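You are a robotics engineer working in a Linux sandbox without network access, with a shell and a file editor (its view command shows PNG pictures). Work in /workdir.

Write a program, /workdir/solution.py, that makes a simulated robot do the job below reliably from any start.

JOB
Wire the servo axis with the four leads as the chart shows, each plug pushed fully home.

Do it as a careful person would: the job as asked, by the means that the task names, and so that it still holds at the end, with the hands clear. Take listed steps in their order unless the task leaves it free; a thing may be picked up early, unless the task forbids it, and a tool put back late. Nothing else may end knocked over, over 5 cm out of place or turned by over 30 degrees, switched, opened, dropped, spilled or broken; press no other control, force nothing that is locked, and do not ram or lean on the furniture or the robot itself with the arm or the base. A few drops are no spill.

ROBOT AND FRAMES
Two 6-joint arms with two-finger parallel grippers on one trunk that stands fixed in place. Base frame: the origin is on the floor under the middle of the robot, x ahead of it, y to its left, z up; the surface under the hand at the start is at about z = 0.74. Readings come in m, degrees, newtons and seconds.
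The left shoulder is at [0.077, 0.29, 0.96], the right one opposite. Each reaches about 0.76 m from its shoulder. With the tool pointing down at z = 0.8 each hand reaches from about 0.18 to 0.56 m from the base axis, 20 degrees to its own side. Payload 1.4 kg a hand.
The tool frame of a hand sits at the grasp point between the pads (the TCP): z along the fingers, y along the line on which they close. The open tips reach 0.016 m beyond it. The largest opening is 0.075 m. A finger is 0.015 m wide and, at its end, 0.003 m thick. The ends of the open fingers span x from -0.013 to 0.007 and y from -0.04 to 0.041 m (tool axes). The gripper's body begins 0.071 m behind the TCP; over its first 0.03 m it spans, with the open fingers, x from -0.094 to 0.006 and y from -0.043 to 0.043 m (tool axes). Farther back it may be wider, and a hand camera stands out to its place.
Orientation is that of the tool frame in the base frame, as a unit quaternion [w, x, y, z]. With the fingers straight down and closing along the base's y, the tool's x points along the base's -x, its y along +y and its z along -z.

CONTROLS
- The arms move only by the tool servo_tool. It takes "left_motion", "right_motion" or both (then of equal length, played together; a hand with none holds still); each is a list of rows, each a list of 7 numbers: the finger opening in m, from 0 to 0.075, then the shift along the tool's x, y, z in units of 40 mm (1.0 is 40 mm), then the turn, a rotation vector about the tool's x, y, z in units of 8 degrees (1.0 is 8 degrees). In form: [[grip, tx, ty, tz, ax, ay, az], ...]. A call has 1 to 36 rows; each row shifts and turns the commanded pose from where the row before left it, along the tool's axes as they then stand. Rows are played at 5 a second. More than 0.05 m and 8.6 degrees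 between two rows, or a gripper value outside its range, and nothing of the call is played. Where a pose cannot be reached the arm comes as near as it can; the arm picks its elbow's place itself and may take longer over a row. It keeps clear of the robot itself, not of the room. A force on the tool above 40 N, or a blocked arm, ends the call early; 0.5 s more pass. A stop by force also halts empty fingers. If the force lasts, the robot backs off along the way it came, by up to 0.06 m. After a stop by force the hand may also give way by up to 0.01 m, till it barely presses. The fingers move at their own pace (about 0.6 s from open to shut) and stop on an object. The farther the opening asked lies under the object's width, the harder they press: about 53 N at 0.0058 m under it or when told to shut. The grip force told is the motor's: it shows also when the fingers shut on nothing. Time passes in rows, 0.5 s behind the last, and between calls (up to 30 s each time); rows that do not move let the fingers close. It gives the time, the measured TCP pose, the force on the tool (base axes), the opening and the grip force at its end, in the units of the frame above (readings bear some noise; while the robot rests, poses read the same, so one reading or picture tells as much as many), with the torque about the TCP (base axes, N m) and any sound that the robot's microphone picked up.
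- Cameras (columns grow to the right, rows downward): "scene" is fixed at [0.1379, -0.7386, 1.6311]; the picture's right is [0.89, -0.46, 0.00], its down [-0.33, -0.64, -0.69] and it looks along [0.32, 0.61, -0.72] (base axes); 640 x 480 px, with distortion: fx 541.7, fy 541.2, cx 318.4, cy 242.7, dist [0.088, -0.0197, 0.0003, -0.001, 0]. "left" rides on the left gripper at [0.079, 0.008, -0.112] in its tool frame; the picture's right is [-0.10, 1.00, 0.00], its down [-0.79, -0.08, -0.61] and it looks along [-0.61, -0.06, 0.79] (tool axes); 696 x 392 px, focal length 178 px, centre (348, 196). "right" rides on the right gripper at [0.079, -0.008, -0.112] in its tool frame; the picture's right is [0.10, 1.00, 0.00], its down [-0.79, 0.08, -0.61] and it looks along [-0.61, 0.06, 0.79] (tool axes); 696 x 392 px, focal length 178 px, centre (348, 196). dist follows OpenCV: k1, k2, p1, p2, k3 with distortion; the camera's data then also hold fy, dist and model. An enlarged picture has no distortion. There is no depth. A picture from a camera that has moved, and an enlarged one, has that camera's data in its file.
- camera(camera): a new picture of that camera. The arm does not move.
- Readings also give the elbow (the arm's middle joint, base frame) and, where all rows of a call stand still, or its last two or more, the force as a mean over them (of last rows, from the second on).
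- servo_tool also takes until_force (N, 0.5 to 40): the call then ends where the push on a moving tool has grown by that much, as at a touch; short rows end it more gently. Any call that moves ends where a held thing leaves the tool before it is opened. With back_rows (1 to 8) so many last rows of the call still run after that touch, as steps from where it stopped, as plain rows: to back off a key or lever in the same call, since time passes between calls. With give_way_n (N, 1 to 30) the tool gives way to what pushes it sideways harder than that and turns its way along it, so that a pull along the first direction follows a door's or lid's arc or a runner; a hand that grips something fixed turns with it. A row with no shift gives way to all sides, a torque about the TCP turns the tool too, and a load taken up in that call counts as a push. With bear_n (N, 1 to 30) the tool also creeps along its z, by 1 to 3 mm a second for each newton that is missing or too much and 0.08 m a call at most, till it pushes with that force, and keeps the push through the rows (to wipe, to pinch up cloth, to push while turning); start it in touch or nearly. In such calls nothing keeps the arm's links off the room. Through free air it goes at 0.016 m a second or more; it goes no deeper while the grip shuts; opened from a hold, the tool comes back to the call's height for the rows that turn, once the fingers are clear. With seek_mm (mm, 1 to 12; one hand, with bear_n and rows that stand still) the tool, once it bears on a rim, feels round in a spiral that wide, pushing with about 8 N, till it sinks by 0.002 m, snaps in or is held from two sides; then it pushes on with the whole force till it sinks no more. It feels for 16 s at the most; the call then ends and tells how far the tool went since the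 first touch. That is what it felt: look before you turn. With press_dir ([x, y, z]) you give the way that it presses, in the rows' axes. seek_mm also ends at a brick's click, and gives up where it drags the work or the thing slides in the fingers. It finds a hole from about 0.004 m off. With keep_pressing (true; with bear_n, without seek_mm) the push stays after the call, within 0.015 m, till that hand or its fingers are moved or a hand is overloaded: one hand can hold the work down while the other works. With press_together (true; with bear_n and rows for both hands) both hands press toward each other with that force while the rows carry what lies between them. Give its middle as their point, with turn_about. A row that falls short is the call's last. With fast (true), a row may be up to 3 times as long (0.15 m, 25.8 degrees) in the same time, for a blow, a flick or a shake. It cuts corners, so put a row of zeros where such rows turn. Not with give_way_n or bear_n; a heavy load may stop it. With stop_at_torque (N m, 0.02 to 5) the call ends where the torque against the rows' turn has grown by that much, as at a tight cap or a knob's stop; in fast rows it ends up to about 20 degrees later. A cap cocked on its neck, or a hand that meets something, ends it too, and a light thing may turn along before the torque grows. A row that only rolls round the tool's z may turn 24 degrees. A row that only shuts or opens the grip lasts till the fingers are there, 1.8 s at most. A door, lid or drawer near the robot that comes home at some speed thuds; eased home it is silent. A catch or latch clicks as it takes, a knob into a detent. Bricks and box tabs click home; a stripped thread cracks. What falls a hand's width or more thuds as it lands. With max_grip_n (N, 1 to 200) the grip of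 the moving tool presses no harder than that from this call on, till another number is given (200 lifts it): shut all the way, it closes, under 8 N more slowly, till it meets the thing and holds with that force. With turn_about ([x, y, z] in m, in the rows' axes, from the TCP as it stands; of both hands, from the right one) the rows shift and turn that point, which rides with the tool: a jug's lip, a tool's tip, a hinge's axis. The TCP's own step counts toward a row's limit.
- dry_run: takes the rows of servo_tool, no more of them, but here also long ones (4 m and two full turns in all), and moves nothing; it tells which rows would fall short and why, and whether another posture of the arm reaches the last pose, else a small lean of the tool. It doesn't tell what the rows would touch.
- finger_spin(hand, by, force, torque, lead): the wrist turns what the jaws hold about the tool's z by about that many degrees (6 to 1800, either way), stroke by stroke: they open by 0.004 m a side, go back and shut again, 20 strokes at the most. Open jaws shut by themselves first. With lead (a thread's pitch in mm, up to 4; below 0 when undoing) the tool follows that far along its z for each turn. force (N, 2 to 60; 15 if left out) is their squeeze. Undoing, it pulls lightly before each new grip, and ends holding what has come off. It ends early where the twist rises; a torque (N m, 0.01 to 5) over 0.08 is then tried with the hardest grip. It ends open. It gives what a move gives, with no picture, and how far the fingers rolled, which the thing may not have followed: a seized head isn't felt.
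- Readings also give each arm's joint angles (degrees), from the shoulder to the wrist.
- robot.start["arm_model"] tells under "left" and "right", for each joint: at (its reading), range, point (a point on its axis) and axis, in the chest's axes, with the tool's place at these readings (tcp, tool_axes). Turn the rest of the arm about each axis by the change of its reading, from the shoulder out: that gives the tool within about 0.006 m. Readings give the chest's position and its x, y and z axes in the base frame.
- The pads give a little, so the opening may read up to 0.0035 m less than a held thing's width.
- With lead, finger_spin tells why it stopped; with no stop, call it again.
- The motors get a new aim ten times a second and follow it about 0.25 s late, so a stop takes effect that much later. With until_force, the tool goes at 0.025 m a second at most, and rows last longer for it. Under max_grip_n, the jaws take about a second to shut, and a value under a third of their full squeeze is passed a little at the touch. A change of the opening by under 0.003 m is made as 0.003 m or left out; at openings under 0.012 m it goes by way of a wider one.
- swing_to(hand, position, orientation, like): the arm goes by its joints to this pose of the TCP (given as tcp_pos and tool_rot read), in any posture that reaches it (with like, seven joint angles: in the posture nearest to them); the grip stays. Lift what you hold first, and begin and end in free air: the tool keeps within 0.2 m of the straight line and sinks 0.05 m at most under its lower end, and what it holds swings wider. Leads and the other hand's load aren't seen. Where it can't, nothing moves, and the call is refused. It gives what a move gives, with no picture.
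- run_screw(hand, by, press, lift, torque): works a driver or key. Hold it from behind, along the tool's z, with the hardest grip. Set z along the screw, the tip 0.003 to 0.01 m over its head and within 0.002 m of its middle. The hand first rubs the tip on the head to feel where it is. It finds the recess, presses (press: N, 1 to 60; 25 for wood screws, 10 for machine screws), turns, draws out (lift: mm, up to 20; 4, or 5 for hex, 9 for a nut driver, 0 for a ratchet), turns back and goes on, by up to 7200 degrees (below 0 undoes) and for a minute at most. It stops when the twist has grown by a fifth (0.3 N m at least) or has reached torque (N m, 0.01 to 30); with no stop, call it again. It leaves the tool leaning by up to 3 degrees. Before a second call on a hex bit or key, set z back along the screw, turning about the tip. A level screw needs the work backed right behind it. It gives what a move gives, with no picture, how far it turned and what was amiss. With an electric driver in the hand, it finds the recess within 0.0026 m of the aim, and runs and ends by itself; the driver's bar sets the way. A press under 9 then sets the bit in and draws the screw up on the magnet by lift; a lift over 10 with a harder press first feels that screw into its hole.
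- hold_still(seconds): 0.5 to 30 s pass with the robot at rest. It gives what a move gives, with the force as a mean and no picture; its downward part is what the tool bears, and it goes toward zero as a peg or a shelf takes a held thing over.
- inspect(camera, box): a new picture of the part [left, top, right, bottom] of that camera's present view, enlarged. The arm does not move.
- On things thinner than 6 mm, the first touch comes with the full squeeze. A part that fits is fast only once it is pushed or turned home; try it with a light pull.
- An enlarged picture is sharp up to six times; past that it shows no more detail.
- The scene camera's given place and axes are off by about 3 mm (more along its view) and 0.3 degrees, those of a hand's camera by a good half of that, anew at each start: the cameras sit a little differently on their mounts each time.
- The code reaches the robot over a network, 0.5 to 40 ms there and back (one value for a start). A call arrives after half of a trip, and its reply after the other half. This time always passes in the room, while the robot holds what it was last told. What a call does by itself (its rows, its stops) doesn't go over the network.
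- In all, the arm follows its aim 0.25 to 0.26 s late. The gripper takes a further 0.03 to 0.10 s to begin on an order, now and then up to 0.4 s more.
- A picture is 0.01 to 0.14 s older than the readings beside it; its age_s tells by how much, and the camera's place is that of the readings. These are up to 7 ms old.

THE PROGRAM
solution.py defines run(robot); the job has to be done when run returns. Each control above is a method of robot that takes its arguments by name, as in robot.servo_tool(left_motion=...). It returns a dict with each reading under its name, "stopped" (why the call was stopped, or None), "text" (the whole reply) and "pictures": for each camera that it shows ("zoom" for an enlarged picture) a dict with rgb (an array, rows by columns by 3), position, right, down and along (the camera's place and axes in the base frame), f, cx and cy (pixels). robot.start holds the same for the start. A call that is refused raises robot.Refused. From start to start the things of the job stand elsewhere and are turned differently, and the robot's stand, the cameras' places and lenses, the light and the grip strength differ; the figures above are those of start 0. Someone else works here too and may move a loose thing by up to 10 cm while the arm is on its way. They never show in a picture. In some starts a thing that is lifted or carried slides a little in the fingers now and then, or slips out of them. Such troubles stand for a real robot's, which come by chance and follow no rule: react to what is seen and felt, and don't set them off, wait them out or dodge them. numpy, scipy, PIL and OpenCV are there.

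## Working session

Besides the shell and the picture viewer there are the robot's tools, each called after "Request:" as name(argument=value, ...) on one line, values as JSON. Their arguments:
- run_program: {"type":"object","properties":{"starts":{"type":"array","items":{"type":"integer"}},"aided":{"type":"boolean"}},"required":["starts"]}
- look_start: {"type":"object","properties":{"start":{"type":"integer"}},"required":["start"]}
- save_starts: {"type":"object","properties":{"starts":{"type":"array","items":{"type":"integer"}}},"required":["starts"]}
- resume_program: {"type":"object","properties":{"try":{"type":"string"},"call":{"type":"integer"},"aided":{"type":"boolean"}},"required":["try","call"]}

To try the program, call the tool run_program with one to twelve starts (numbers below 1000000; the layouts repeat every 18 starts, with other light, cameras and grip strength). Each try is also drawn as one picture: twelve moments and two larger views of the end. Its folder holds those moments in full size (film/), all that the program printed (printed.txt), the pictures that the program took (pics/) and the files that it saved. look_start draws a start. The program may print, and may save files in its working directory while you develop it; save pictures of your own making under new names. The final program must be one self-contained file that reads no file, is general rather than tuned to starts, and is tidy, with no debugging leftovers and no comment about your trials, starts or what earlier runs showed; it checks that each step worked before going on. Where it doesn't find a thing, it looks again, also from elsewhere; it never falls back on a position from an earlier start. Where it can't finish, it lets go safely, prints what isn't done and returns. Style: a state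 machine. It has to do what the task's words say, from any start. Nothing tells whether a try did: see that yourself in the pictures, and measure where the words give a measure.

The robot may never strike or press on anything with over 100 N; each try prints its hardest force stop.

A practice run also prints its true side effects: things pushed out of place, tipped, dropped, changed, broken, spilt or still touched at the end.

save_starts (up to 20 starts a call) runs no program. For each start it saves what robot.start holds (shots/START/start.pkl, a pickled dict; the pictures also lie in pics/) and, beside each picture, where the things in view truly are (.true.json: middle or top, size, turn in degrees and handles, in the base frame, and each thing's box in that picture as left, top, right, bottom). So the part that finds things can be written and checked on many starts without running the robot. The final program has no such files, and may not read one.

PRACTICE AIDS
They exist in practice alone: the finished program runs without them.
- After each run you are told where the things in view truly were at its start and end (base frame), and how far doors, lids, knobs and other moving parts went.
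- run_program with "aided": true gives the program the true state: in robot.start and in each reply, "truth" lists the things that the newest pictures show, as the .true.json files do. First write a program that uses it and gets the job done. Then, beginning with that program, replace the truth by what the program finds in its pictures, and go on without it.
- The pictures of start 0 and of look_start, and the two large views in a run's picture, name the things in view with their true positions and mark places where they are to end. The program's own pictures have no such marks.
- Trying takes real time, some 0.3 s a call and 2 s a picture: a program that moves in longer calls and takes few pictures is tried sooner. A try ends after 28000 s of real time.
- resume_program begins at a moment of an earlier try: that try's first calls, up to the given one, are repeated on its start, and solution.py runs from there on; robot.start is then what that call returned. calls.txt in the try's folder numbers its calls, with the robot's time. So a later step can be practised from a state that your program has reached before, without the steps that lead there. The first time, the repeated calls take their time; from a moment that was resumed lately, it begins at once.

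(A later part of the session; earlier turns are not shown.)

```bash
cd /workdir; cat src/70_job.py | head -520
```

```text
# ---------------------------------------------------------------- the job

# where the hand looks at the panel from to calibrate itself: place (from the row's middle, toward
# the arm's own side), heading, tilt and lean, and the place along the row that it looks at
SIGHTINGS = (((-0.12, 0.22, 0.11), -45, 35, 0, 0.08), ((-0.06, 0.26, 0.12), 0, 10, 0, 0.17),
             ((-0.14, 0.10, 0.17), 0, 18, -20, 0.06), ((-0.09, 0.10, 0.08), 0, 45, 22, 0.08),
             ((-0.10, 0.04, 0.10), 28, 25, 0, 0.09), ((-0.06, -0.06, 0.07), 0, 45, 0, -0.05))
STANDOFF = 0.025
RUN_UP = 0.015
TOUCH = 6
PECKS = 10
PUSHES = (6, 12, 16, 19, 22, 25, 27)
SETBACKS = 14


class Socket:
    """A socket that the chart wants a plug in; its twin takes the lead's other end."""

    def __init__(self, name, kind, arm):
        self.name, self.kind, self.arm, self.twin = name, kind, arm, None
        self.y = SOCKETS[name][0] * MM
        self.offset = pose([0, self.y, 0])
        self.done = self.checked = False
        self.setbacks, self.tows, self.layings = 0, 0, []


class Wiring:
    """The state machine. Each state is a method that returns the next one."""

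    def __init__(self, robot):
        self.link = Link(robot)
        self.arms = [Arm(self.link, side) for side in ("left", "right")]
        self.room, self.drawing = Room(), Panel()
        self.panel, self.sockets, self.socket = None, [], None
        self.plug = self.grasp = self.held = self.mouth = self.anchor = None
        self.towing, self.laid, self.misfits = False, False, 0
        self.clutter, self.cables, self.failed_grasps, self.failed_pinches = [], [], [], []

    def run(self):
        state = self.survey
        while state:
            state = state()

    # ---- moving and bookkeeping

    @property
    def kind(self):
        return self.socket.kind

    @property
    def home(self):
        return self.panel @ self.socket.offset

    @property
    def row_end(self):
        return ROW_MIDDLE + self.arm.sign * ROW_HALF

    @property
    def load(self):
        return () if self.held is None else carry(inverse(self.held), self.kind.corners)

    def on_panel(self, plug):
        """Where the plug's middle is in the panel's frame."""
        return carry(inverse(self.panel) @ plug, self.kind.middle)

    def go(self, goal, lowest=TRAVEL_Z, pace=0.035, **options):
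        poses = route(self.room, self.arm, goal, self.load, lowest, pace)
        arrived = poses is not None and self.arm.play(poses, rest=1, **options)
        if arrived and self.held is None and goal[2, 3] > TRAVEL_Z:
            self.arm.catch_up()
        return arrived

    def look_down(self, point, distance, heading, tilts=(0, 15, 30, 45)):
        return any(self.go(target) for target in vantage(self.room, self.arm, point, distance, heading, tilts))

    def come_down(self, target):
        """Lower the hand from above the pose into it."""
        arm = self.arm
        bias = arm.aim @ inverse(arm.tool)
        return (arm.move(bias @ raised(target, 0.022), bias @ target, pace=0.01)
                and arm.settle(target, 1.5 * MM, tries=3))

    def park(self):
        self.arm.opening = 0.04
        return any(self.go(pose([0.31, self.arm.sign * 0.46, height], tool_axes(self.arm.sign * 45 * DEG, 15 * DEG)))
                   for height in (0.94, 0.92, 0.96))

    def use(self, arm):
        if arm is not self.arm:
            self.park()
            self.arm = arm

    def setback(self, state, why):
        """Count a failed step against the socket and go on with that state, or give the socket up."""
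        print(f"{self.socket.name}: {why}.")
        self.socket.setbacks += 1
        if self.socket.setbacks < SETBACKS or state in (self.let_go, self.back_off, self.shift_grip):
            return state
        return self.choose if self.held is None else self.put_down

    # ---- looking

    def see_panel(self, at, zoom, reach):
        view = self.arm.look(at, zoom)
        return view, self.drawing.locate(view, inverse(view.camera) @ self.panel, reach, 4)

    def see_plug(self, place, expected=None):
        """The pose of the plug that lies at about that place, from a close look; None if there is none."""
        view = self.arm.look(place, np.clip(24 * np.linalg.norm(place - self.arm.camera[:3, 3]), 2.5, 6))
        ground = Ground(view, self.kind, self.room, place, 0.03, MM)
        plug = ground.plug(expected)
        half_hidden = plug is None and expected is not None and ground.likeness(expected) > -0.1
        return expected if half_hidden else plug

    def see_held(self):
        """Measure how the plug sits between the fingers; False if it is no longer there."""
        arm = self.arm
        if abs(arm.reading("grip_width") - self.grasp.width) > 4 * MM:
            return False
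        view = arm.look(carry(arm.tool @ inverse(self.held), self.kind.middle), 6)
        seen, clarity = held_plug(view, self.kind, inverse(squared(self.held) @ arm.mount))
        if clarity > 0.38:
            self.held = inverse(arm.mount @ seen)
        return True

    def see_mouth(self, reach):
        """Measure the socket from the hand; gives where the held plug's tip is in the socket's frame, or None."""
        view, found = self.see_panel(carry(self.arm.tool @ inverse(self.held), [0.01, 0, 0]), 3, reach)
        if not found:
            return None
        self.mouth = view.camera @ found[0] @ self.socket.offset
        return carry(inverse(self.mouth) @ self.arm.tool @ inverse(self.held), [self.kind.nose, 0, 0])

    def see_seat(self):
        """How far the plug stands out of its socket, infinite if it is gone; None if the socket was not seen."""
        verdict, above = None, carry(self.home, [-0.012, 0, 0.013])
        for heading, distance in ((0, 0.2), (20, 0.2), (-20, 0.22)):
            if self.look_down(above, distance, heading * DEG, (30, 40, 20)):
                view, found = self.see_panel(above, 3.5, 12)
                if found:
                    self.mouth = view.camera @ found[0] @ self.socket.offset
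                    proud, clarity = proud_by(view, self.kind, found[0] @ self.socket.offset)
                    if clarity > 0.38:
                        return proud
                    verdict = np.inf
        return verdict

    # ---- states: getting to know the bench

    def survey(self):
        """Find the devices and the chart, and calibrate each arm against the panel."""
        self.room.put("unseen devices", np.eye(4), (0.42, -0.8, 0.7), (1, 0.8, TABLE_Z + 0.11))
        self.room.put("unseen chart", np.eye(4), (0.58, -0.5, 0.7), (1, 0.5, TABLE_Z + 0.29))
        for self.arm in self.arms:
            self.park()
        calibration, chart = Calibration(self.arms), None
        for arm in self.arms:
            self.use(arm)
            if not self.calibrate(calibration):
                print("Not done: the devices were not found.")
                return self.finish
            chart = chart or self.see_chart()
        if chart is None:
            print("Not done: the chart could not be read.")
            return self.finish
        self.room.drop("unseen")
        self.room.put("chart", chart[0], (-0.02, -0.23, -0.02), (0.2, 0.23, 0.32))
        self.list_sockets(chart[1])
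        return self.choose

    def calibrate(self, calibration):
        arm, found = self.arm, None
        for y, height, heading in ((-0.04, 0.93, 0), (0.08, 0.96, -10), (0.2, 0.96, -25), (0.3, 0.98, -40)):
            if self.go(pose([0.35, arm.sign * y, height], tool_axes(arm.sign * heading * DEG, 45 * DEG))):
                view = arm.look(carry(arm.camera, [0, -0.4, 1]), 1.8)
                if found := self.drawing.discover(view):
                    break
        if not found:
            return False
        table = np.stack(np.meshgrid(np.linspace(-0.1, -0.02, 20), np.linspace(-0.1, 0.2, 20), -SOCKET_HEIGHT), -1)
        grey = np.median(sample(view.rgb, view.pixels(found[0], table[:, :, 0])), axis=(0, 1))
        arm.balance = grey.mean() / grey
        self.learn(calibration, found)
        for place, heading, tilt, lean, along in SIGHTINGS:
            target = self.panel @ pose(np.multiply(place, (1, arm.sign, 1)) + (0, ROW_MIDDLE, 0),
                                       tool_axes(*np.radians([arm.sign * heading, tilt, arm.sign * lean])))
            if freedom(self.room, arm, target, arm.span) > 0 and self.go(target):
                _, found = self.see_panel(carry(self.panel, [0, ROW_MIDDLE + arm.sign * along, 0]), 2, 25)
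                if found:
                    self.learn(calibration, found)
        return True

    def learn(self, calibration, found):
        calibration.add(self.arm, *found)
        self.panel = calibration.panel
        self.room.drop("unseen devices")
        for index, (left, right, front, back, top) in enumerate(CASES):
            self.room.put(f"device {index}", self.panel, np.array([front, right, -60]) * MM,
                          np.array([back, left, top]) * MM)

    def see_chart(self):
        arm = self.arm
        for y, heading in ((0.02, 0), (0.14, -15), (-0.08, 10)):
            if self.go(self.panel @ pose([-0.08, ROW_MIDDLE + arm.sign * y, 0.24],
                                         tool_axes(arm.sign * heading * DEG, 62 * DEG))):
                if chart := find_chart(arm.look(carry(self.panel, [0.26, ROW_MIDDLE, 0.1]), 2.5)):
                    return chart
        return None

    def list_sockets(self, wiring):
        """Give each lead to the arm on its side. Leads, and the two ends of each, go from the row's middle outward."""
        def outward(name):
            return abs(SOCKETS[name][0] * MM - ROW_MIDDLE)

        for colour in sorted(wiring, key=lambda colour: max(map(outward, wiring[colour]))):
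            names = sorted(wiring[colour], key=outward)
            arm = self.arms[0 if SOCKETS[names[1]][0] * MM > ROW_MIDDLE else 1]
            inner, outer = (Socket(name, KINDS[colour], arm) for name in names)
            inner.twin, outer.twin = outer, inner
            self.sockets += [inner, outer]

    def choose(self):
        """Take up the next socket. An arm fills all of its sockets, then looks at each of them once more."""
        if self.link.heard("pop"):
            for socket in self.sockets:
                socket.checked = False
        waiting = [socket for socket in self.sockets if not socket.checked and socket.setbacks < SETBACKS]
        if not waiting:
            return self.finish
        socket = min(waiting, key=lambda socket: (socket.arm is not self.arm, socket.done))
        self.use(socket.arm)
        self.socket, self.plug, self.laid, self.misfits, self.failed_grasps = socket, None, False, 0, []
        return self.check if socket.done else self.find

    # ---- states: fetching a plug

    def lookouts(self):
        """Places where the free plugs may lie, likeliest first, each with a heading to look from."""
        sign, end, y = self.arm.sign, self.row_end, self.socket.twin.y
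        beside = [(0.03, end + sign * 0.1, 70), (-0.09, end + sign * 0.14, 20), (0.17, end + sign * 0.1, 10)]
        before = [(-0.1, y + sign * 0.24, 0), (-0.08, y, 0)]
        places = before + beside if self.socket.twin.done else beside + before
        if self.laid:
            places.insert(0, (*self.on_panel(self.plug)[:2], 0))
        places += [(0.02, end + sign * 0.3, 60), (-0.17, end, 60), (-0.1, y - sign * 0.2, -30), (0.25, end + sign * 0.2, 30)]
        return [(carry(self.panel, [x, y, -SOCKET_HEIGHT]), sign * heading * DEG) for x, y, heading in places]

    def search(self):
        """The lead's free plugs, from as many lookouts as it takes."""
        arm, kind, plugs, self.clutter, self.cables = self.arm, self.kind, [], [], []
        arm.opening = 0.013
        for point, heading in self.lookouts():
            if not self.look_down(point, 0.3, heading):
                continue
            view = arm.look(point, 1.15)
            grounds = {each: Ground(view, each, self.room, point, 0.25, 2 * MM) for each in KINDS.values()}
            spots = {each: ground.thick_spots() for each, ground in grounds.items()}
            self.clutter += [place for places in spots.values() for place in places]
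            self.cables += grounds[kind].cable_spots()
            duds, wanted = [], 1 if self.socket.twin.done else 2
            for place in spots[kind][:8]:
                if any(kind.covers(plug, place) for plug in plugs) or any(math.dist(place, dud) < 0.02 for dud in duds):
                    continue
                plug = self.see_plug(place)
                if plug is None:
                    duds.append(place)
                elif not any(kind.covers(other, carry(plug, kind.middle)) for other in plugs):
                    plugs.append(plug)
                if len(plugs) == wanted:
                    return plugs
            if plugs and self.laid:
                break
        return plugs

    def find(self):
        """Choose a plug of the lead, and a way to take it.

        The plug that has its twin on its outer side goes in first, or the lead would cross itself. A twin that
        lies beside the devices is towed to the front before that, or it would be dragged against them.
        """
        plugs = self.search()
        plugs = sorted(plugs, key=lambda plug: -self.arm.sign * sum(
            carry(inverse(upright(plug, self.kind)[0]), other[:3, 3])[1] for other in plugs))
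        errands = [(plug, False) for plug in plugs]
        if plugs and not self.socket.twin.done and not self.laid and self.socket.tows < 3:
            near = min(plugs, key=lambda plug: self.on_panel(plug)[0])
            errands.insert(0 if self.on_panel(near)[0] > -0.05 else 1, (near, True))
        self.plug = None
        for self.plug, self.towing in errands:
            self.grasp = self.plan_grasp() if len(self.failed_grasps) < 3 else None
            if self.grasp:
                return self.reach
        return self.setback(self.drag, "no plug to take hold of")

    def plan_grasp(self):
        frame, on_side = upright(self.plug, self.kind)
        for index, place in enumerate(self.clutter):
            if not self.kind.covers(self.plug, place):
                self.room.put(f"loose {index}", pose(place), [-6 * MM] * 3, [6 * MM] * 3)
        grasps = [grasp for grasp in Grasp.all(self.kind, on_side) if grasp.manner not in self.failed_grasps]
        grasp = best_grasp(self.room, self.arm, frame, grasps)
        self.room.drop("loose")
        return grasp

    def missed(self, state, why):
        self.failed_grasps.append(self.grasp.manner)
        return self.setback(state, why)

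    def reach(self):
        """Bring the open fingers round the plug, following it if it has been moved."""
        arm, kind = self.arm, self.kind
        for _ in range(4):
            arm.opening, frame = self.grasp.opening, upright(self.plug, kind)[0]
            hover, place = raised(frame @ self.grasp.tool, HOVER), carry(frame, kind.middle)
            blind = self.room.hides((hover @ arm.mount)[:3, 3], carry(frame, [-kind.length, 0, 0]))
            if not (self.look_down(place, 0.22, heading_of(frame)) if blind else self.hover(hover)):
                return self.missed(self.find, "no way to the plug")
            seen = self.see_plug(place, self.plug)
            if seen is None:
                self.laid = False
                return self.missed(self.find, "the plug is not where it was")
            self.plug, (moved, on_side) = seen, upright(seen, kind)
            (distance, angle), target = gap(moved, frame), moved @ self.grasp.tool
            if (on_side != self.grasp.on_side or distance > 0.02 or angle > 20 * DEG
                    or freedom(self.room, arm, target, arm.opening) <= 0):
                self.grasp = self.plan_grasp()
                if self.grasp is None:
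                    return self.setback(self.drag, "no room for the fingers")
            elif blind or (distance < 0.008 and angle < 10 * DEG):
                if (not blind or self.hover(raised(target, HOVER))) and self.come_down(target):
                    return self.grip
                return self.missed(self.let_go, "the fingers did not get down")
        return self.missed(self.find, "the plug's place stays unsure")

    def hover(self, goal):
        distance, angle = gap(self.arm.aim, goal)
        return self.go(goal, lowest=TRAVEL_Z if distance > 0.025 or angle > 30 * DEG else 0)

    def grip(self):
        """Close the fingers, lift the plug and see how it is held."""
        arm = self.arm
        if abs(arm.grip(0.0) - self.grasp.width) > 3.5 * MM:
            return self.missed(self.let_go, "the fingers did not close on the plug alone")
        self.held, self.laid, self.misfits = self.grasp.held, False, 0
        if not (arm.move(raised(arm.aim, HOVER), pace=0.012) and self.see_held()):
            return self.missed(self.let_go, "the plug did not come up")
        self.failed_grasps = []
        return self.put_down if self.towing else self.draw_out

    def let_go(self):
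        """Open the fingers and take them up and away."""
        arm, self.held = self.arm, None
        arm.grip(self.grasp.opening)
        arm.move(raised(arm.aim, HOVER), pace=0.012)
        return self.find if self.socket.setbacks < SETBACKS else self.choose

    def draw_out(self):
        """Take the plug to the free table before the devices, round the end of their row."""
        arm, sign = self.arm, self.arm.sign
        plug = arm.tool @ inverse(self.held)
        x, y, _ = self.on_panel(plug)
        if x > -0.03 and sign * (y - self.row_end) > 0:
            y = self.row_end + sign * max(sign * (y - self.row_end), 0.06)
            goals = (self.panel @ pose([-0.06, y, 0.02], level(heading)) @ self.held
                     for heading in (heading_of(plug) / 2, heading_of(plug), 0))
            goal = next((goal for goal in goals if freedom(self.room, arm, goal, arm.span) > 0), None)
            if goal is not None and not self.go(goal, pace=0.02, lowest=0):
                return self.setback(self.put_down if self.see_held() else self.let_go, "the lead did not follow")
        return self.carry_over if self.can_plug() else self.put_down

    def resting_place(self):
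        """Where in the panel's frame, and with what heading, the plug is best laid down."""
        sign, y = self.arm.sign, self.socket.y
        if self.towing:
            return -0.15, self.row_end + sign * 0.17, sign * 90 * DEG
        if self.socket.twin.done:
            return -0.09, self.socket.twin.y + sign * 0.15, sign * 30 * DEG
        return -0.08, y + sign * 0.12, sign * 15 * DEG

    def is_free(self, x, y, heading):
        """Whether a plug may be laid there: within its lead's length, beside the other leads' loops, and anew."""
        low, high = sorted((y, y - 0.08 * np.sin(heading)))
        loops = [sorted((socket.y, socket.twin.y)) for socket in self.sockets if socket.done and socket.twin.done]
        return (all(high < right - 0.045 or low > left + 0.045 for right, left in loops)
                and not (self.socket.twin.done and math.hypot(x, y - self.socket.twin.y) > 0.26)
                and all(math.dist((x, y, 0.06 * heading), (*old[:2], 0.06 * old[2])) > 0.03 for old in self.socket.layings))

    def layings(self):
        """Ways to lay the held plug down, best first: the place, the plug's pose and the tool's pose."""
        arm, kind, best = self.arm, self.kind, self.resting_place()
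        choices = grid(np.arange(-0.06, 0.05, 0.02), np.arange(-0.12, 0.13, 0.04), np.radians(np.arange(-120, 91, 30)),
                       np.radians((55, -55) if self.grasp.on_side else (0, 15, -15)))
        choices = sorted(choices, key=lambda choice: np.sum(np.abs(choice) / (0.02, 0.05, 40 * DEG, 10 * DEG)))
        lowest = np.r_[self.load, [[0, side * self.grasp.opening / 2, 0.016] for side in (-1, 1)]]
        for again in [None] if self.towing else [Grasp(kind, False, tilt) for tilt in (46, 10)]:
            for *change, roll in choices:
                place = best + np.multiply(change, (1, 1, arm.sign))
                flat = self.panel @ pose([*place[:2], kind.height / 2 - SOCKET_HEIGHT], level(place[2]))
                goal = flat @ pose(axes=level(0, 0, roll)) @ self.held
                goal = raised(goal, TABLE_Z + 1.5 * MM - carry(goal, lowest)[:, 2].min())
                if (self.is_free(*place) and freedom(self.room, arm, goal, self.grasp.opening) > 0.3
                        and (again is None or freedom(self.room, arm, flat @ again.tool, again.opening) > 0.8)):
                    yield place, flat, goal

    def put_down(self):
        """Lay the plug flat on the free table, where it can be taken again from behind."""
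        arm = self.arm
        for _, (place, flat, goal) in zip(range(6), self.layings()):
            if self.go(raised(goal, 0.025), pace=0.025, lowest=TRAVEL_Z - 0.04):
                arm.move(raised(arm.aim, goal[2, 3] - arm.tool[2, 3]), pace=0.008)
                self.plug, self.laid = flat, not self.towing
                self.socket.layings.append(place)
                self.socket.tows += self.towing
                state = self.let_go if self.towing else self.shift_grip
                return state if len(self.socket.layings) < 5 else self.setback(state, "the plug had to be laid down again")
            if arm.reading("grip_width") < self.grasp.width / 2:
                break
        return self.setback(self.let_go, "the plug did not get to the free table")

    def shift_grip(self):
        """Swing the hand behind the plug, with the fingers so little apart that its lead cannot turn it."""
        arm, grasp = self.arm, Grasp(self.kind, False, 46, play=3)
        plug = arm.tool @ inverse(self.held)
        plug = pose([*plug[:2, 3], self.plug[2, 3]], level(heading_of(plug)))
        if (self.grasp.on_side or self.grasp.backward or self.misfits or self.socket.setbacks >= SETBACKS
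                or freedom(self.room, arm, plug @ grasp.tool, grasp.opening) <= 0):
            return self.let_go
        arm.grip(grasp.opening)
        self.held, self.grasp, self.plug = None, Grasp(self.kind, False, 46), plug
        if not (arm.move(arm.aim @ inverse(arm.tool) @ plug @ grasp.tool, pace=0.02) and arm.settle(plug @ grasp.tool, 1.5 * MM, 3)):
            return self.setback(self.let_go, "the hand did not get behind the plug")
        return self.grip

    def plan_pinch(self, goal):
        """A place on the cable and a way to take it: near the plug, or else where the cable leads farthest off."""
        def rank(spot):
            if self.plug is None:
                return -math.dist(spot[:3, 3], goal)
            return abs(math.dist(spot[:3, 3], carry(self.plug, [-self.kind.length, 0, 0])) - 0.04)

        pinches = [grasp for grasp in Grasp.all(CABLE, False) if not grasp.direct and grasp.cost < 5.5]
        for spot in sorted(self.cables, key=rank):
            if math.dist(spot[:3, 3], goal) > 0.03 and all(math.dist(spot[:3, 3], old) > 0.02 for old in self.failed_pinches):
                spot[2, 3] = TABLE_Z + CABLE.height / 2
                if grasp := best_grasp(self.room, self.arm, spot, pinches, least=0.7):
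                    return spot, grasp
        return None, None

    def drag(self):
        """Where no plug can be taken, pinch the cable and draw it some way toward the free table."""
        arm, self.towing, self.laid = self.arm, not self.socket.twin.done, False
        goal = carry(self.panel, [*self.resting_place()[:2], -SOCKET_HEIGHT])
        spot, grasp = self.plan_pinch(goal)
        if grasp is None:
            self.failed_pinches, self.failed_grasps = [], []
            return self.setback(self.find, "no cable to take hold of")
        self.grasp, arm.opening, place = grasp, grasp.opening, spot[:3, 3]
        self.failed_pinches.append(place)
        if not self.hover(raised(spot @ grasp.tool, HOVER)):
            return self.setback(self.drag, "no way to the cable")
        near = Ground(arm.look(place, 3), self.kind, self.room, place, 0.0, MM, CABLE.height).cable_spots()
        shift = min((each[:3, 3] - place for each in near), key=np.linalg.norm, default=np.zeros(3))
        target = pose(shift) @ spot @ grasp.tool
        if not (freedom(self.room, arm, target, arm.opening) > 0 and self.come_down(target) and 1.2 * MM < arm.grip(0.0) < 0.01):
            return self.setback(self.let_go, "the fingers did not close on the cable")
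        way = (goal - place) * (1, 1, 0)
        for length in (0.1, 0.07, 0.04):
            end = pose(way * min(1, length / np.linalg.norm(way))) @ raised(arm.aim, 0.012)
            if freedom(self.room, arm, end, arm.opening) > 0:
                if self.go(end, lowest=end[2, 3], pace=0.01, until_force=12):
                    self.failed_pinches, self.failed_grasps = [], []
                break
        return self.let_go

    # ---- states: plugging in

    def can_plug(self):
        """Whether the hand, as it holds the plug, has room to push it home."""
        seated = self.home @ self.held
        return self.grasp.direct and well_held(self.held) and all(
            freedom(self.room, self.arm, pose(-back * self.panel[:3, 0]) @ seated, self.grasp.parting) > 0
            for back in (0, STANDOFF))

    def carry_over(self):
        """Bring the plug before its socket."""
        goal = self.home @ pose([-self.kind.nose - STANDOFF, 0, 0]) @ self.held
        if not self.go(goal, pace=0.02, lowest=TRAVEL_Z - 0.02):
            return self.setback(self.put_down if self.see_held() else self.let_go, "the plug did not get to the socket")
        return self.align

    def hand_for(self, tip):
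        """The tool's pose that holds the plug straight with its tip at that place in the socket's frame."""
        return self.mouth @ pose(np.subtract(tip, [self.kind.nose, 0, 0])) @ self.held

    def pressing(self, forces):
        """Rows that press the plug, where it is, with these forces in the socket's axes."""
        forces = [self.mouth[:3, :3] @ (force if np.ndim(force) else [force, 0, 0]) for force in forces]
        return self.arm.pressing(self.anchor, forces, carry(self.anchor @ inverse(self.held), [0, 0, 0]))

    def peck(self, anchor):
        """Run the plug up to the pose in one even move, lean on it lightly, and see where its tip is."""
        arm, axis = self.arm, self.mouth[:3, 0]
        rows = [arm.aim] if self.anchor is None else self.pressing([TOUCH / 2, 0])
        self.anchor = anchor
        start = pose(-RUN_UP * axis) @ anchor
        rows += line(rows[-1], start, pace=0.008) + line(start, anchor, pace=0.003)
        arm.play(rows + self.pressing(TOUCH * np.array([0, 0.25, 0.5, 0.75, 1, 1, 1])))
        return self.see_mouth(6)

    def align(self):
        """Look at the plug in the hand and at the socket before it."""
        if not self.see_held():
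            return self.setback(self.let_go, "the plug has slipped out")
        if self.misfits >= 2 or self.socket.setbacks >= SETBACKS:
            return self.put_down
        if not self.can_plug():
            return self.setback(self.put_down, "the plug has slid in the fingers")
```

```bash
cd /workdir; sed -n '520,640p' src/70_job.py; cat src/50_arm.py src/60_plan.py src/45_room.py
```

```text
            return self.setback(self.put_down, "the plug has slid in the fingers")
        if self.see_mouth(15) is None:
            return self.setback(self.put_down, "the socket cannot be made out")
        return self.enter

    def enter(self):
        """Touch the panel above the socket to learn its depth, then try for the mouth till the nose sinks in."""
        self.anchor, aim = None, np.array([2 * MM, 0, 9 * MM])
        tip = self.peck(self.hand_for(aim))
        if tip is None or abs(tip[0]) > 6 * MM:
            return self.setback(self.back_off, "the panel is not where it was seen")
        sight = carry(self.held @ self.arm.mount, [0, 0, 0])
        self.held = pose(tip[0] * sight / sight[0]) @ self.held
        tip -= tip[0] * sight / sight[0]
        spots = grid(2, *[np.arange(-4, 4.1, 0.5)] * 2) * MM
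        odds = 1 / (1 + (spots[:, 1] / (0.8 * MM)) ** 2 + (spots[:, 2] / (1.3 * MM)) ** 2) ** 2
        for attempt in range(PECKS):
            step = (aim - tip) * (0, 1, 1) * (0.6 if attempt else 1) + spots[np.argmax(odds)] - aim
            aim = spots[np.argmax(odds)]
            tip = self.peck(pose(self.mouth[:3, :3] @ step) @ self.anchor)
            if tip is None:
                break
            if tip[0] > 0.9 * MM:
                self.anchor = self.hand_for(tip * (1, 0.5, 0.5))
                return self.push
            odds *= 1 - 0.8 * np.exp(-np.sum((spots - tip)[:, 1:] ** 2, axis=1) / (1.2 * MM) ** 2)
        return self.setback(self.back_off, "the nose did not go in")

    def push(self):
        """Push harder and harder, wiggling the plug so that it does not bind, till it snaps home.

        The hand rides up under the push, so the push slants down, the more the higher the hand is seen to be.
        """
        slant, first = np.array([1, 0, -0.2]), None
        self.link.heard("snap")
        for force in PUSHES:
            ramp = [step * slant for step in np.arange(TOUCH, force, 4.5)]
            sway, angles = (3.5, np.arange(24) * 15 * DEG) if force < 15 else (2.5, np.arange(12) * 30 * DEG)
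            wiggle = [force * slant + sway * np.array([0, np.sin(2 * angle), np.sin(3 * angle)]) for angle in angles]
            played = self.arm.play(self.pressing(ramp + wiggle + [force * slant] + ramp[::-1] + [TOUCH * slant] * 2))
            tip = self.see_mouth(8 if played else 20)
            if tip is None:
                break
            self.anchor = self.hand_for(tip * (1, 0.3, 0.3))
            if self.link.heard("snap") or (force > 20 and tip[0] > self.kind.nose - 0.8 * MM):
                return self.release
            if not played or (force > 10 and tip[0] < 2 * MM):
                break
            first = tip if first is None else first
            slant = np.clip(slant - (tip - first) * (0, 0.08, 0.12) / MM, (1, -0.25, -0.6), (1, 0.25, 0))
        return self.setback(self.back_off, "the plug did not snap home")

    def back_off(self):
        """Draw the plug back from the panel for another try."""
        self.misfits += 1
        self.arm.play(self.pressing([TOUCH / 2, 0, -3, -6, -9, -9, -9, -6]))
        self.arm.move(self.hand_for([-STANDOFF, 0, 0]), pace=0.012)
        return self.align

    def release(self):
        """Open the fingers and draw them back and up."""
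        arm, kind = self.arm, self.kind
        arm.play(self.pressing([TOUCH, 10, 12, 12, 12, 8, 4, 2, 1]))
        arm.grip(self.grasp.parting)
        self.held = None
        arm.move(pose(-0.02 * self.panel[:3, 0]) @ raised(self.anchor, 0.05), pace=0.01)
        half = np.array([kind.width, kind.height]) / 2 + MM
        self.room.put(self.socket.name, self.home, (-kind.length - 0.01, *-half), (0, *half))
        self.socket.done = True
        for socket in self.sockets:
            socket.checked &= socket.arm is not arm
        return self.check

    def check(self):
        """Look whether the plug sits right against the panel."""
        proud = self.see_seat()
        if proud is None:
            return self.setback(self.check, "the socket cannot be made out")
        if proud < 0.9 * MM:
            self.socket.checked = True
            return self.choose
        self.room.drop(self.socket.name)
        self.socket.done = False
        if proud > self.kind.nose + 2 * MM:
            return self.setback(self.choose, "the plug has come out")
        self.plug = self.mouth @ pose([-proud, 0, 0])
        return self.setback(self.regrip, "the plug is not fully home")

    def regrip(self):
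        """Take hold again of a plug that stands out of its socket."""
        arm, self.grasp, self.towing = self.arm, Grasp(self.kind, False, 46, play=10), False
        arm.opening, target = self.grasp.opening, self.plug @ self.grasp.tool
        if (not (self.hover(raised(target, HOVER)) and self.come_down(target))
                or abs(arm.grip(0.0) - self.grasp.width) > 3.5 * MM):
            return self.setback(self.let_go, "the fingers did not close on the plug")
        self.held = self.grasp.held
        self.see_held()
        self.anchor = arm.tool
        return self.push

    def finish(self):
        """Take the hands away and say what is not done."""
        self.park()
        for socket in self.sockets:
            if not socket.checked:
                print(f"Not done: the {socket.kind.name} lead was not seen home in {socket.name}.")
        return None


def run(robot):
    Wiring(robot).run()


# ---------------------------------------------------------------- the arms

class Link:
    """The line to the robot; keeps its newest readings and the sounds that it picked up."""

    def __init__(self, robot):
        self.robot, self.readings, self.sounds = robot, robot.start, ""

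    def call(self, control, **arguments):
        reply = getattr(self.robot, control)(**arguments)
        if "left_tcp_pos" in reply:
            self.readings = reply
        self.sounds += reply.get("heard") or ""
        return reply

    def heard(self, sound):
        """Whether that sound has come since it was last asked for."""
        before, self.sounds = self.sounds, self.sounds.replace(sound, "")
        return sound in before


class Arm:
    """One arm with its gripper and camera. Its poses are true ones, as far as it is calibrated."""

    def __init__(self, link, side):
        start = link.robot.start
        self.link, self.side = link, side
        self.sign = 1 if side == "left" else -1
        chest = pose(start["chest position"], np.array(start["chest axes"]).T)
        self.kinematics = Kinematics(start["arm_model"][side], chest)
        self.lens = View(start["pictures"][side])
        self.mount = self.given_mount = inverse(self.read_tool) @ self.lens.camera
        self.balance = np.ones(3)
        self.command, self.posture = self.read_tool, self.angles
        self.opening = self.reading("grip_width")

    def reading(self, name):
        return self.link.readings[f"{self.side}_{name}"]

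    @property
    def read_tool(self):
        w, x, y, z = self.reading("tool_rot")
        return pose(self.reading("tcp_pos"), Rotation.from_quat([x, y, z, w]).as_matrix())

    @property
    def angles(self):
        return np.radians(self.reading("joint angles"))[self.kinematics.used]

    @property
    def tool(self):
        return inverse(self.kinematics.misreading(self.angles)) @ self.read_tool

    @property
    def aim(self):
        return inverse(self.kinematics.misreading(self.posture)) @ self.command

    @property
    def camera(self):
        return self.tool @ self.mount

    @property
    def span(self):
        """How far apart the fingers are or are about to be."""
        return round(max(self.opening, self.reading("grip_width")), 3)

    def look(self, at, zoom):
        """A picture from the hand, enlarged about that point."""
        size = self.lens.size / zoom
        corner = np.clip(self.lens.pixels(inverse(self.camera), at) - size / 2, 0, self.lens.size - size)
        box = [int(round(v)) for v in (*corner, *(corner + size))]
        view = View(self.link.call("inspect", camera=self.side, box=box)["pictures"]["zoom"], self.balance)
        view.camera = self.camera
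        return view

    def row(self, target):
        posture = self.kinematics.solve(target, self.posture)
        if posture is not None:
            self.posture = posture
        command = self.kinematics.misreading(self.posture) @ target
        step = inverse(self.command) @ command
        shift, spin = step[:3, 3] / 0.04, turn_vector(step) / (8 * DEG)
        row = np.round(np.r_[shift, spin] / max(1.0, np.linalg.norm(shift) / 1.2, np.linalg.norm(spin) / 1.05), 3)
        self.command = rigid(self.command @ pose(0.04 * row[:3], turn(8 * DEG * row[3:])))
        return [float(np.clip(self.opening, 0, 0.075)), *row.tolist()]

    def catch_up(self):
        """Rows are relative, so the command kept here drifts from the robot's. Mend that at rest in free air."""
        self.command = blend(self.command, self.read_tool, 0.15)

    def play(self, targets, rest=0, **options):
        """Go through the poses, one a row; False if the robot stopped on the way."""
        targets = list(targets) + list(targets[-1:]) * rest
        for first in range(0, len(targets), 36):
            before = self.command, self.posture
            rows = [self.row(target) for target in targets[first:first + 36]]
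            try:
                reply = self.link.call("servo_tool", **{f"{self.side}_motion": rows}, **options)
            except self.link.robot.Refused:
                self.command, self.posture = before
                return False
            if reply["stopped"] or "out of reach" in reply["text"]:
                self.command, self.posture = self.read_tool, self.angles
                return False
        return True

    def move(self, *waypoints, pace=0.02, rest=1, **options):
        """Go through the poses in straight lines, at most pace metres a row."""
        return self.play(line(self.aim, *waypoints, pace=pace), rest, **options)

    def grip(self, opening, **options):
        self.opening = opening
        self.play([self.aim], rest=2, **options)
        return self.reading("grip_width")

    def settle(self, target, tolerance, tries=4):
        """Bring the soft arm to the pose, by aiming beyond it by what it lacks."""
        for _ in range(tries):
            distance, angle = gap(self.tool, target)
            if distance < tolerance and angle < 0.7 * DEG + 5 * tolerance:
                return True
            aim = blend(self.aim, self.aim @ inverse(self.tool) @ target, 1.0 if distance > 2 * MM else 0.7)
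            if gap(aim, target)[0] > 0.015 or not self.move(aim, pace=0.008):
                return False
        return gap(self.tool, target)[0] < 2 * tolerance

    def pressing(self, anchor, forces, at):
        """Poses to aim at in order to stay at the anchor while pressing with these forces at that point."""
        angles = self.kinematics.solve(anchor, self.angles)
        angles = self.angles if angles is None else angles
        return [self.kinematics.shift(angles, self.kinematics.lead(angles, force, at)) @ anchor for force in forces]


class Calibration:
    """Finds the panel's place, and each arm's joint offsets, camera mount and footing, from sightings."""

    SPREAD = np.r_[np.full(6, 2.5 * DEG), spread_of(1.8, 0.2), spread_of(2.5, 0.7)]

    def __init__(self, arms):
        self.arms, self.sightings, self.unknowns = arms, [], None

    @property
    def panel(self):
        x, y, heading = self.unknowns[:3]
        return pose([x, y, TABLE_Z + SOCKET_HEIGHT], level(heading))

    def add(self, arm, seen, points):
        """Take in the panel's pose in the arm's camera, and the points on it that bore this out."""
        if self.unknowns is None:
            first = arm.camera @ seen
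            self.unknowns = np.r_[first[:2, 3], heading_of(first), np.zeros(len(self.SPREAD) * len(self.arms))]
        middle = pose(points.mean(axis=0))
        self.sightings.append((arm, arm.angles, arm.read_tool, middle, seen @ middle))
        fit = least_squares(self.misses, self.unknowns, loss="soft_l1", f_scale=2, x_scale=0.01, max_nfev=12)
        self.misses(fit.x)

    def misses(self, unknowns):
        self.unknowns = unknowns
        own = unknowns[3:].reshape(len(self.arms), -1)
        for arm, values in zip(self.arms, own):
            arm.kinematics.offsets = values[:6]
            arm.mount = arm.given_mount @ pose(values[6:9], turn(values[9:12]))
            shoulder = pose(arm.kinematics.points[0])
            arm.kinematics.footing = shoulder @ pose(values[12:15], turn(values[15:])) @ inverse(shoulder)
        misses, panel = [(own / self.SPREAD).ravel()], self.panel
        for arm, angles, read, middle, seen in self.sightings:
            error = inverse(arm.kinematics.misreading(angles) @ panel @ middle) @ read @ arm.mount @ seen
            misses.append(np.r_[error[:3, 3], cv2.Rodrigues(error[:3, :3])[0].ravel()] / spread_of(1.0, 0.35))
        return np.concatenate(misses)


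# ---------------------------------------------------------------- planning

TRAVEL_Z = TABLE_Z + 0.1
HOVER = 0.035
CABLE = SimpleNamespace(width=4.5 * MM, height=4.5 * MM, length=0.0)


def freedom(room, arm, target, opening):
    """How much room the arm has at the pose: above 1 is ample, under 0 it cannot be there."""
    clear = room.clearance(target, opening)
    angles = arm.kinematics.posture(target) if clear > 0 else None
    if angles is None:
        return -1.0
    return min(min(clear, room.wrist_clearance(arm.kinematics, angles)) / (8 * MM),
               (arm.kinematics.margin(angles) - 3 * DEG) / (8 * DEG))


def route(room, arm, goal, load, lowest, pace):
    """Poses, one a row, that take the hand clear of everything to the goal; None if there are none."""
    kinematics, start = arm.kinematics, arm.aim
    least = min(8 * MM, *(room.clearance(end, arm.span, load) - 2 * MM for end in (start, goal)))
    margin = min(2 * DEG, kinematics.margin(arm.posture) - 0.5 * DEG)

    def passable(poses):
        angles = arm.posture
        for target in poses:
            angles = kinematics.solve(target, angles)
            if (angles is None or kinematics.margin(angles) < margin or room.clearance(target, arm.span, load) < least
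                    or room.wrist_clearance(kinematics, angles) < min(least, 0)):
                return False
        return True

    def lifted(frame, height, drawn_in):
        rise = max(height - frame[2, 3], 0)
        toward = (kinematics.points[0] - frame[:3, 3]) * (1, 1, 0)
        return pose(drawn_in * rise * toward / np.linalg.norm(toward)) @ raised(frame, rise)

    def swing(first, second):
        ends = [kinematics.posture(end) for end in (first, second)]
        if ends[0] is None or ends[1] is None:
            return None
        count = 2 + int(np.abs(ends[1] - ends[0]).max() / (3 * DEG))
        return [kinematics.forward(angles)[0] for angles in np.linspace(*ends, count)]

    for height in max(lowest, min(start[2, 3], goal[2, 3])) + np.array([0, 0.04, 0.08, 0.14]):
        for drawn_in in (0, 0.6):
            first, second = lifted(start, height, drawn_in), lifted(goal, height, drawn_in)
            poses = line(start, first, first, second, second, goal, pace=pace)
            if passable(poses):
                return poses
            between = swing(first, second)
            if between and passable(poses := line(start, first, *between, second, goal, pace=pace)):
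                return poses
    return None


class Grasp:
    """A way to take a plug by its sides. Tilted far enough toward the nose, the hand can plug it in."""

    TILTS = (46, 42, 25, 10, -5, -20)

    def __init__(self, kind, on_side, tilt, lean=0, yaw=0, backward=False, play=18):
        self.kind, self.on_side, self.backward = kind, on_side, backward
        self.manner = tilt, lean, yaw, backward, play
        self.width, height = (kind.height, kind.width) if on_side else (kind.width, kind.height)
        self.direct = tilt > 40 and not (yaw or backward or on_side)
        self.cost = 3 * (not self.direct) + backward + abs(lean) / 10 + abs(yaw) / 12 + (18 - play) / 10
        self.cost += (46 - tilt) / 15 if self.direct else abs(tilt - 10) / 60
        tilt, lean, yaw = np.radians([tilt, lean, yaw])
        self.opening = round(self.width + (play + 24 * abs(np.sin(yaw)) + 10 * abs(np.sin(lean))) * MM, 3)
        tip = [-18.5 * MM if self.direct else -kind.length / 2, 0,
               (0.8 + 6 * abs(np.sin(tilt))) * MM + self.opening / 2.5 * abs(np.sin(lean)) - height / 2]
        self.parting = round(self.width + 9 * MM, 3)
        self.tool, self.held = (
            pose(tip, tool_axes(yaw * share + np.pi * backward, tilt, lean * share)) @ pose([0, 0, -0.016])
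            for share in (1, 0))

    @classmethod
    def all(cls, kind, on_side):
        return sorted((cls(kind, on_side, tilt, lean, yaw, backward, play)
                       for tilt in cls.TILTS for lean in (0, -12, 12) for yaw in (0, -14, 14, -28, 28)
                       for backward in (False, True) for play in (18, 10)), key=lambda grasp: grasp.cost)


def squared(held):
    """The tool's pose in a held plug's frame, as the flat pads make it: centred and without yaw or lean."""
    tip, across = carry(held, [0, 0, 0.016]), np.sign(held[1, 1])
    along = held[:3, 2] * (1, 0, 1) / np.hypot(held[0, 2], held[2, 2])
    return pose(tip * (1, 0, 1), np.c_[np.cross([0, across, 0], along), [0, across, 0], along]) @ pose([0, 0, -0.016])


def well_held(held):
    """Whether a plug that is held like that lies square between the pads, with the fingers well behind it."""
    return held[1, 1] > np.cos(6 * DEG) and np.arctan2(held[0, 2], -held[2, 2]) > 34 * DEG


def best_grasp(room, arm, plug, grasps, least=0.0):
    """Of the grasps, sorted by cost, the one that is cheapest when a lack of room is counted in too."""
    best = (np.inf, None)
    for grasp in grasps:
        if grasp.cost >= best[0]:
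            break
        tool = plug @ grasp.tool
        free = freedom(room, arm, tool, grasp.opening)
        if free > least:
            free = min(free, freedom(room, arm, raised(tool, HOVER), grasp.opening), 1)
        blind = room.hides((raised(tool, HOVER) @ arm.mount)[:3, 3], carry(plug, [-grasp.kind.length, 0, 0]))
        if free > least and grasp.cost + 2 * (1 - free) + blind < best[0]:
            best = (grasp.cost + 2 * (1 - free) + blind, grasp)
    return best[1]


def vantage(room, arm, point, distance, heading, tilts):
    """Tool poses, from about that heading, in which the hand's camera sees the point past the fingers."""
    sight = arm.mount @ pose(distance * np.array([0, -np.sin(22 * DEG), np.cos(22 * DEG)]))
    for swing in np.radians([0, -25, 25, -50, 50, -80, 80]):
        for tilt in np.radians(tilts):
            axes = tool_axes(heading + swing, tilt)
            target = pose(point - axes @ sight[:3, 3], axes)
            if freedom(room, arm, target, arm.span) > 0.5 and not room.hides((target @ arm.mount)[:3, 3], point):
                yield target
                break


# ---------------------------------------------------------------- the room

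def hand_balls(opening):
    """The gripper and its camera as balls in the tool frame; the radii allow for the pose's errors."""
    balls = [(x, y, z, 0) for x in np.linspace(-94, 6, 5) for y in (-43, -20, 20, 43) for z in (-62, -101)]
    balls += [(-44, 0, -130, 30), (20, 0, -122, 10), (50, 0, -122, 10), (88, -8, -124, 18), (88, 8, -124, 18)]
    for z in (16, 8, 0, -10, -20, -33, -47, -60):
        front, thickness = np.interp(z, (-47, 16), (-94, -6)), np.interp(z, (-55, 16), (24, 3))
        balls += [(x, side * (opening / 2 / MM + y), z, 0) for x in np.linspace(front, 6.5, 2 + int(-front // 25))
                  for y in (0, thickness) for side in (-1, 1)]
    balls = np.array(balls) * MM
    return balls[:, :3], balls[:, 3] + 1.5 * MM + 0.04 * np.linalg.norm(balls[:, :3] - [0, 0, 0.016], axis=1)


class Room:
    """The table, and the boxes that the hands keep clear of."""

    def __init__(self):
        self.boxes, self.hands = {}, {}
        self.put("robot's deck", np.eye(4), (-0.3, -0.6, 0.5), (0.15, 0.6, 0.88))
        self.put("robot's trunk", np.eye(4), (-0.3, -0.4, 0.5), (0.12, 0.4, 1.7))

    def put(self, name, frame, low, high):
        self.boxes[name] = inverse(frame), np.add(high, low) / 2, np.subtract(high, low) / 2

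    def drop(self, prefix):
        self.boxes = {name: value for name, value in self.boxes.items() if not name.startswith(prefix)}

    def distances(self, points):
        """How far each point is outside the nearest box."""
        frames, middles, halves = (np.array(values) for values in zip(*self.boxes.values()))
        local = points @ frames[:, :3, :3].transpose(0, 2, 1) + (frames[:, :3, 3] - middles)[:, None]
        beyond = np.abs(local) - halves[:, None]
        return np.min(np.linalg.norm(np.maximum(beyond, 0), axis=2) + np.minimum(beyond.max(axis=2), 0), axis=0)

    def clearance(self, tool, opening, load=()):
        """How far the hand and the points that it carries are from the boxes, and the hand from the table."""
        if opening not in self.hands:
            self.hands[opening] = hand_balls(opening)
        centres, radii = self.hands[opening]
        points = carry(tool, centres)
        above = np.where(centres[:, 2] > -0.025, 1.0, points[:, 2] - TABLE_Z)
        least = np.min(np.minimum(self.distances(points), above) - radii)
        return min(least, self.distances(carry(tool, load)).min() - 3 * MM) if len(load) else least

    def wrist_clearance(self, kinematics, angles):
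        joints = kinematics.forward(angles)[1]
        return self.distances(np.r_[joints[3:], [0.7 * joints[3] + 0.3 * joints[2]]]).min() - 0.055

    def hides(self, eye, points):
        """Which of the points the boxes hide from the eye."""
        hidden = np.zeros(np.shape(points)[:-1], bool)
        for frame, middle, half in self.boxes.values():
            start, rate = carry(frame, eye) - middle, (points - eye) @ frame[:3, :3].T + 1e-12
            near, far = (-start - np.sign(rate) * half) / rate, (-start + np.sign(rate) * half) / rate
            hidden |= np.maximum(near.max(axis=-1), 0) < np.minimum(far.min(axis=-1), 1)
        return hidden
```

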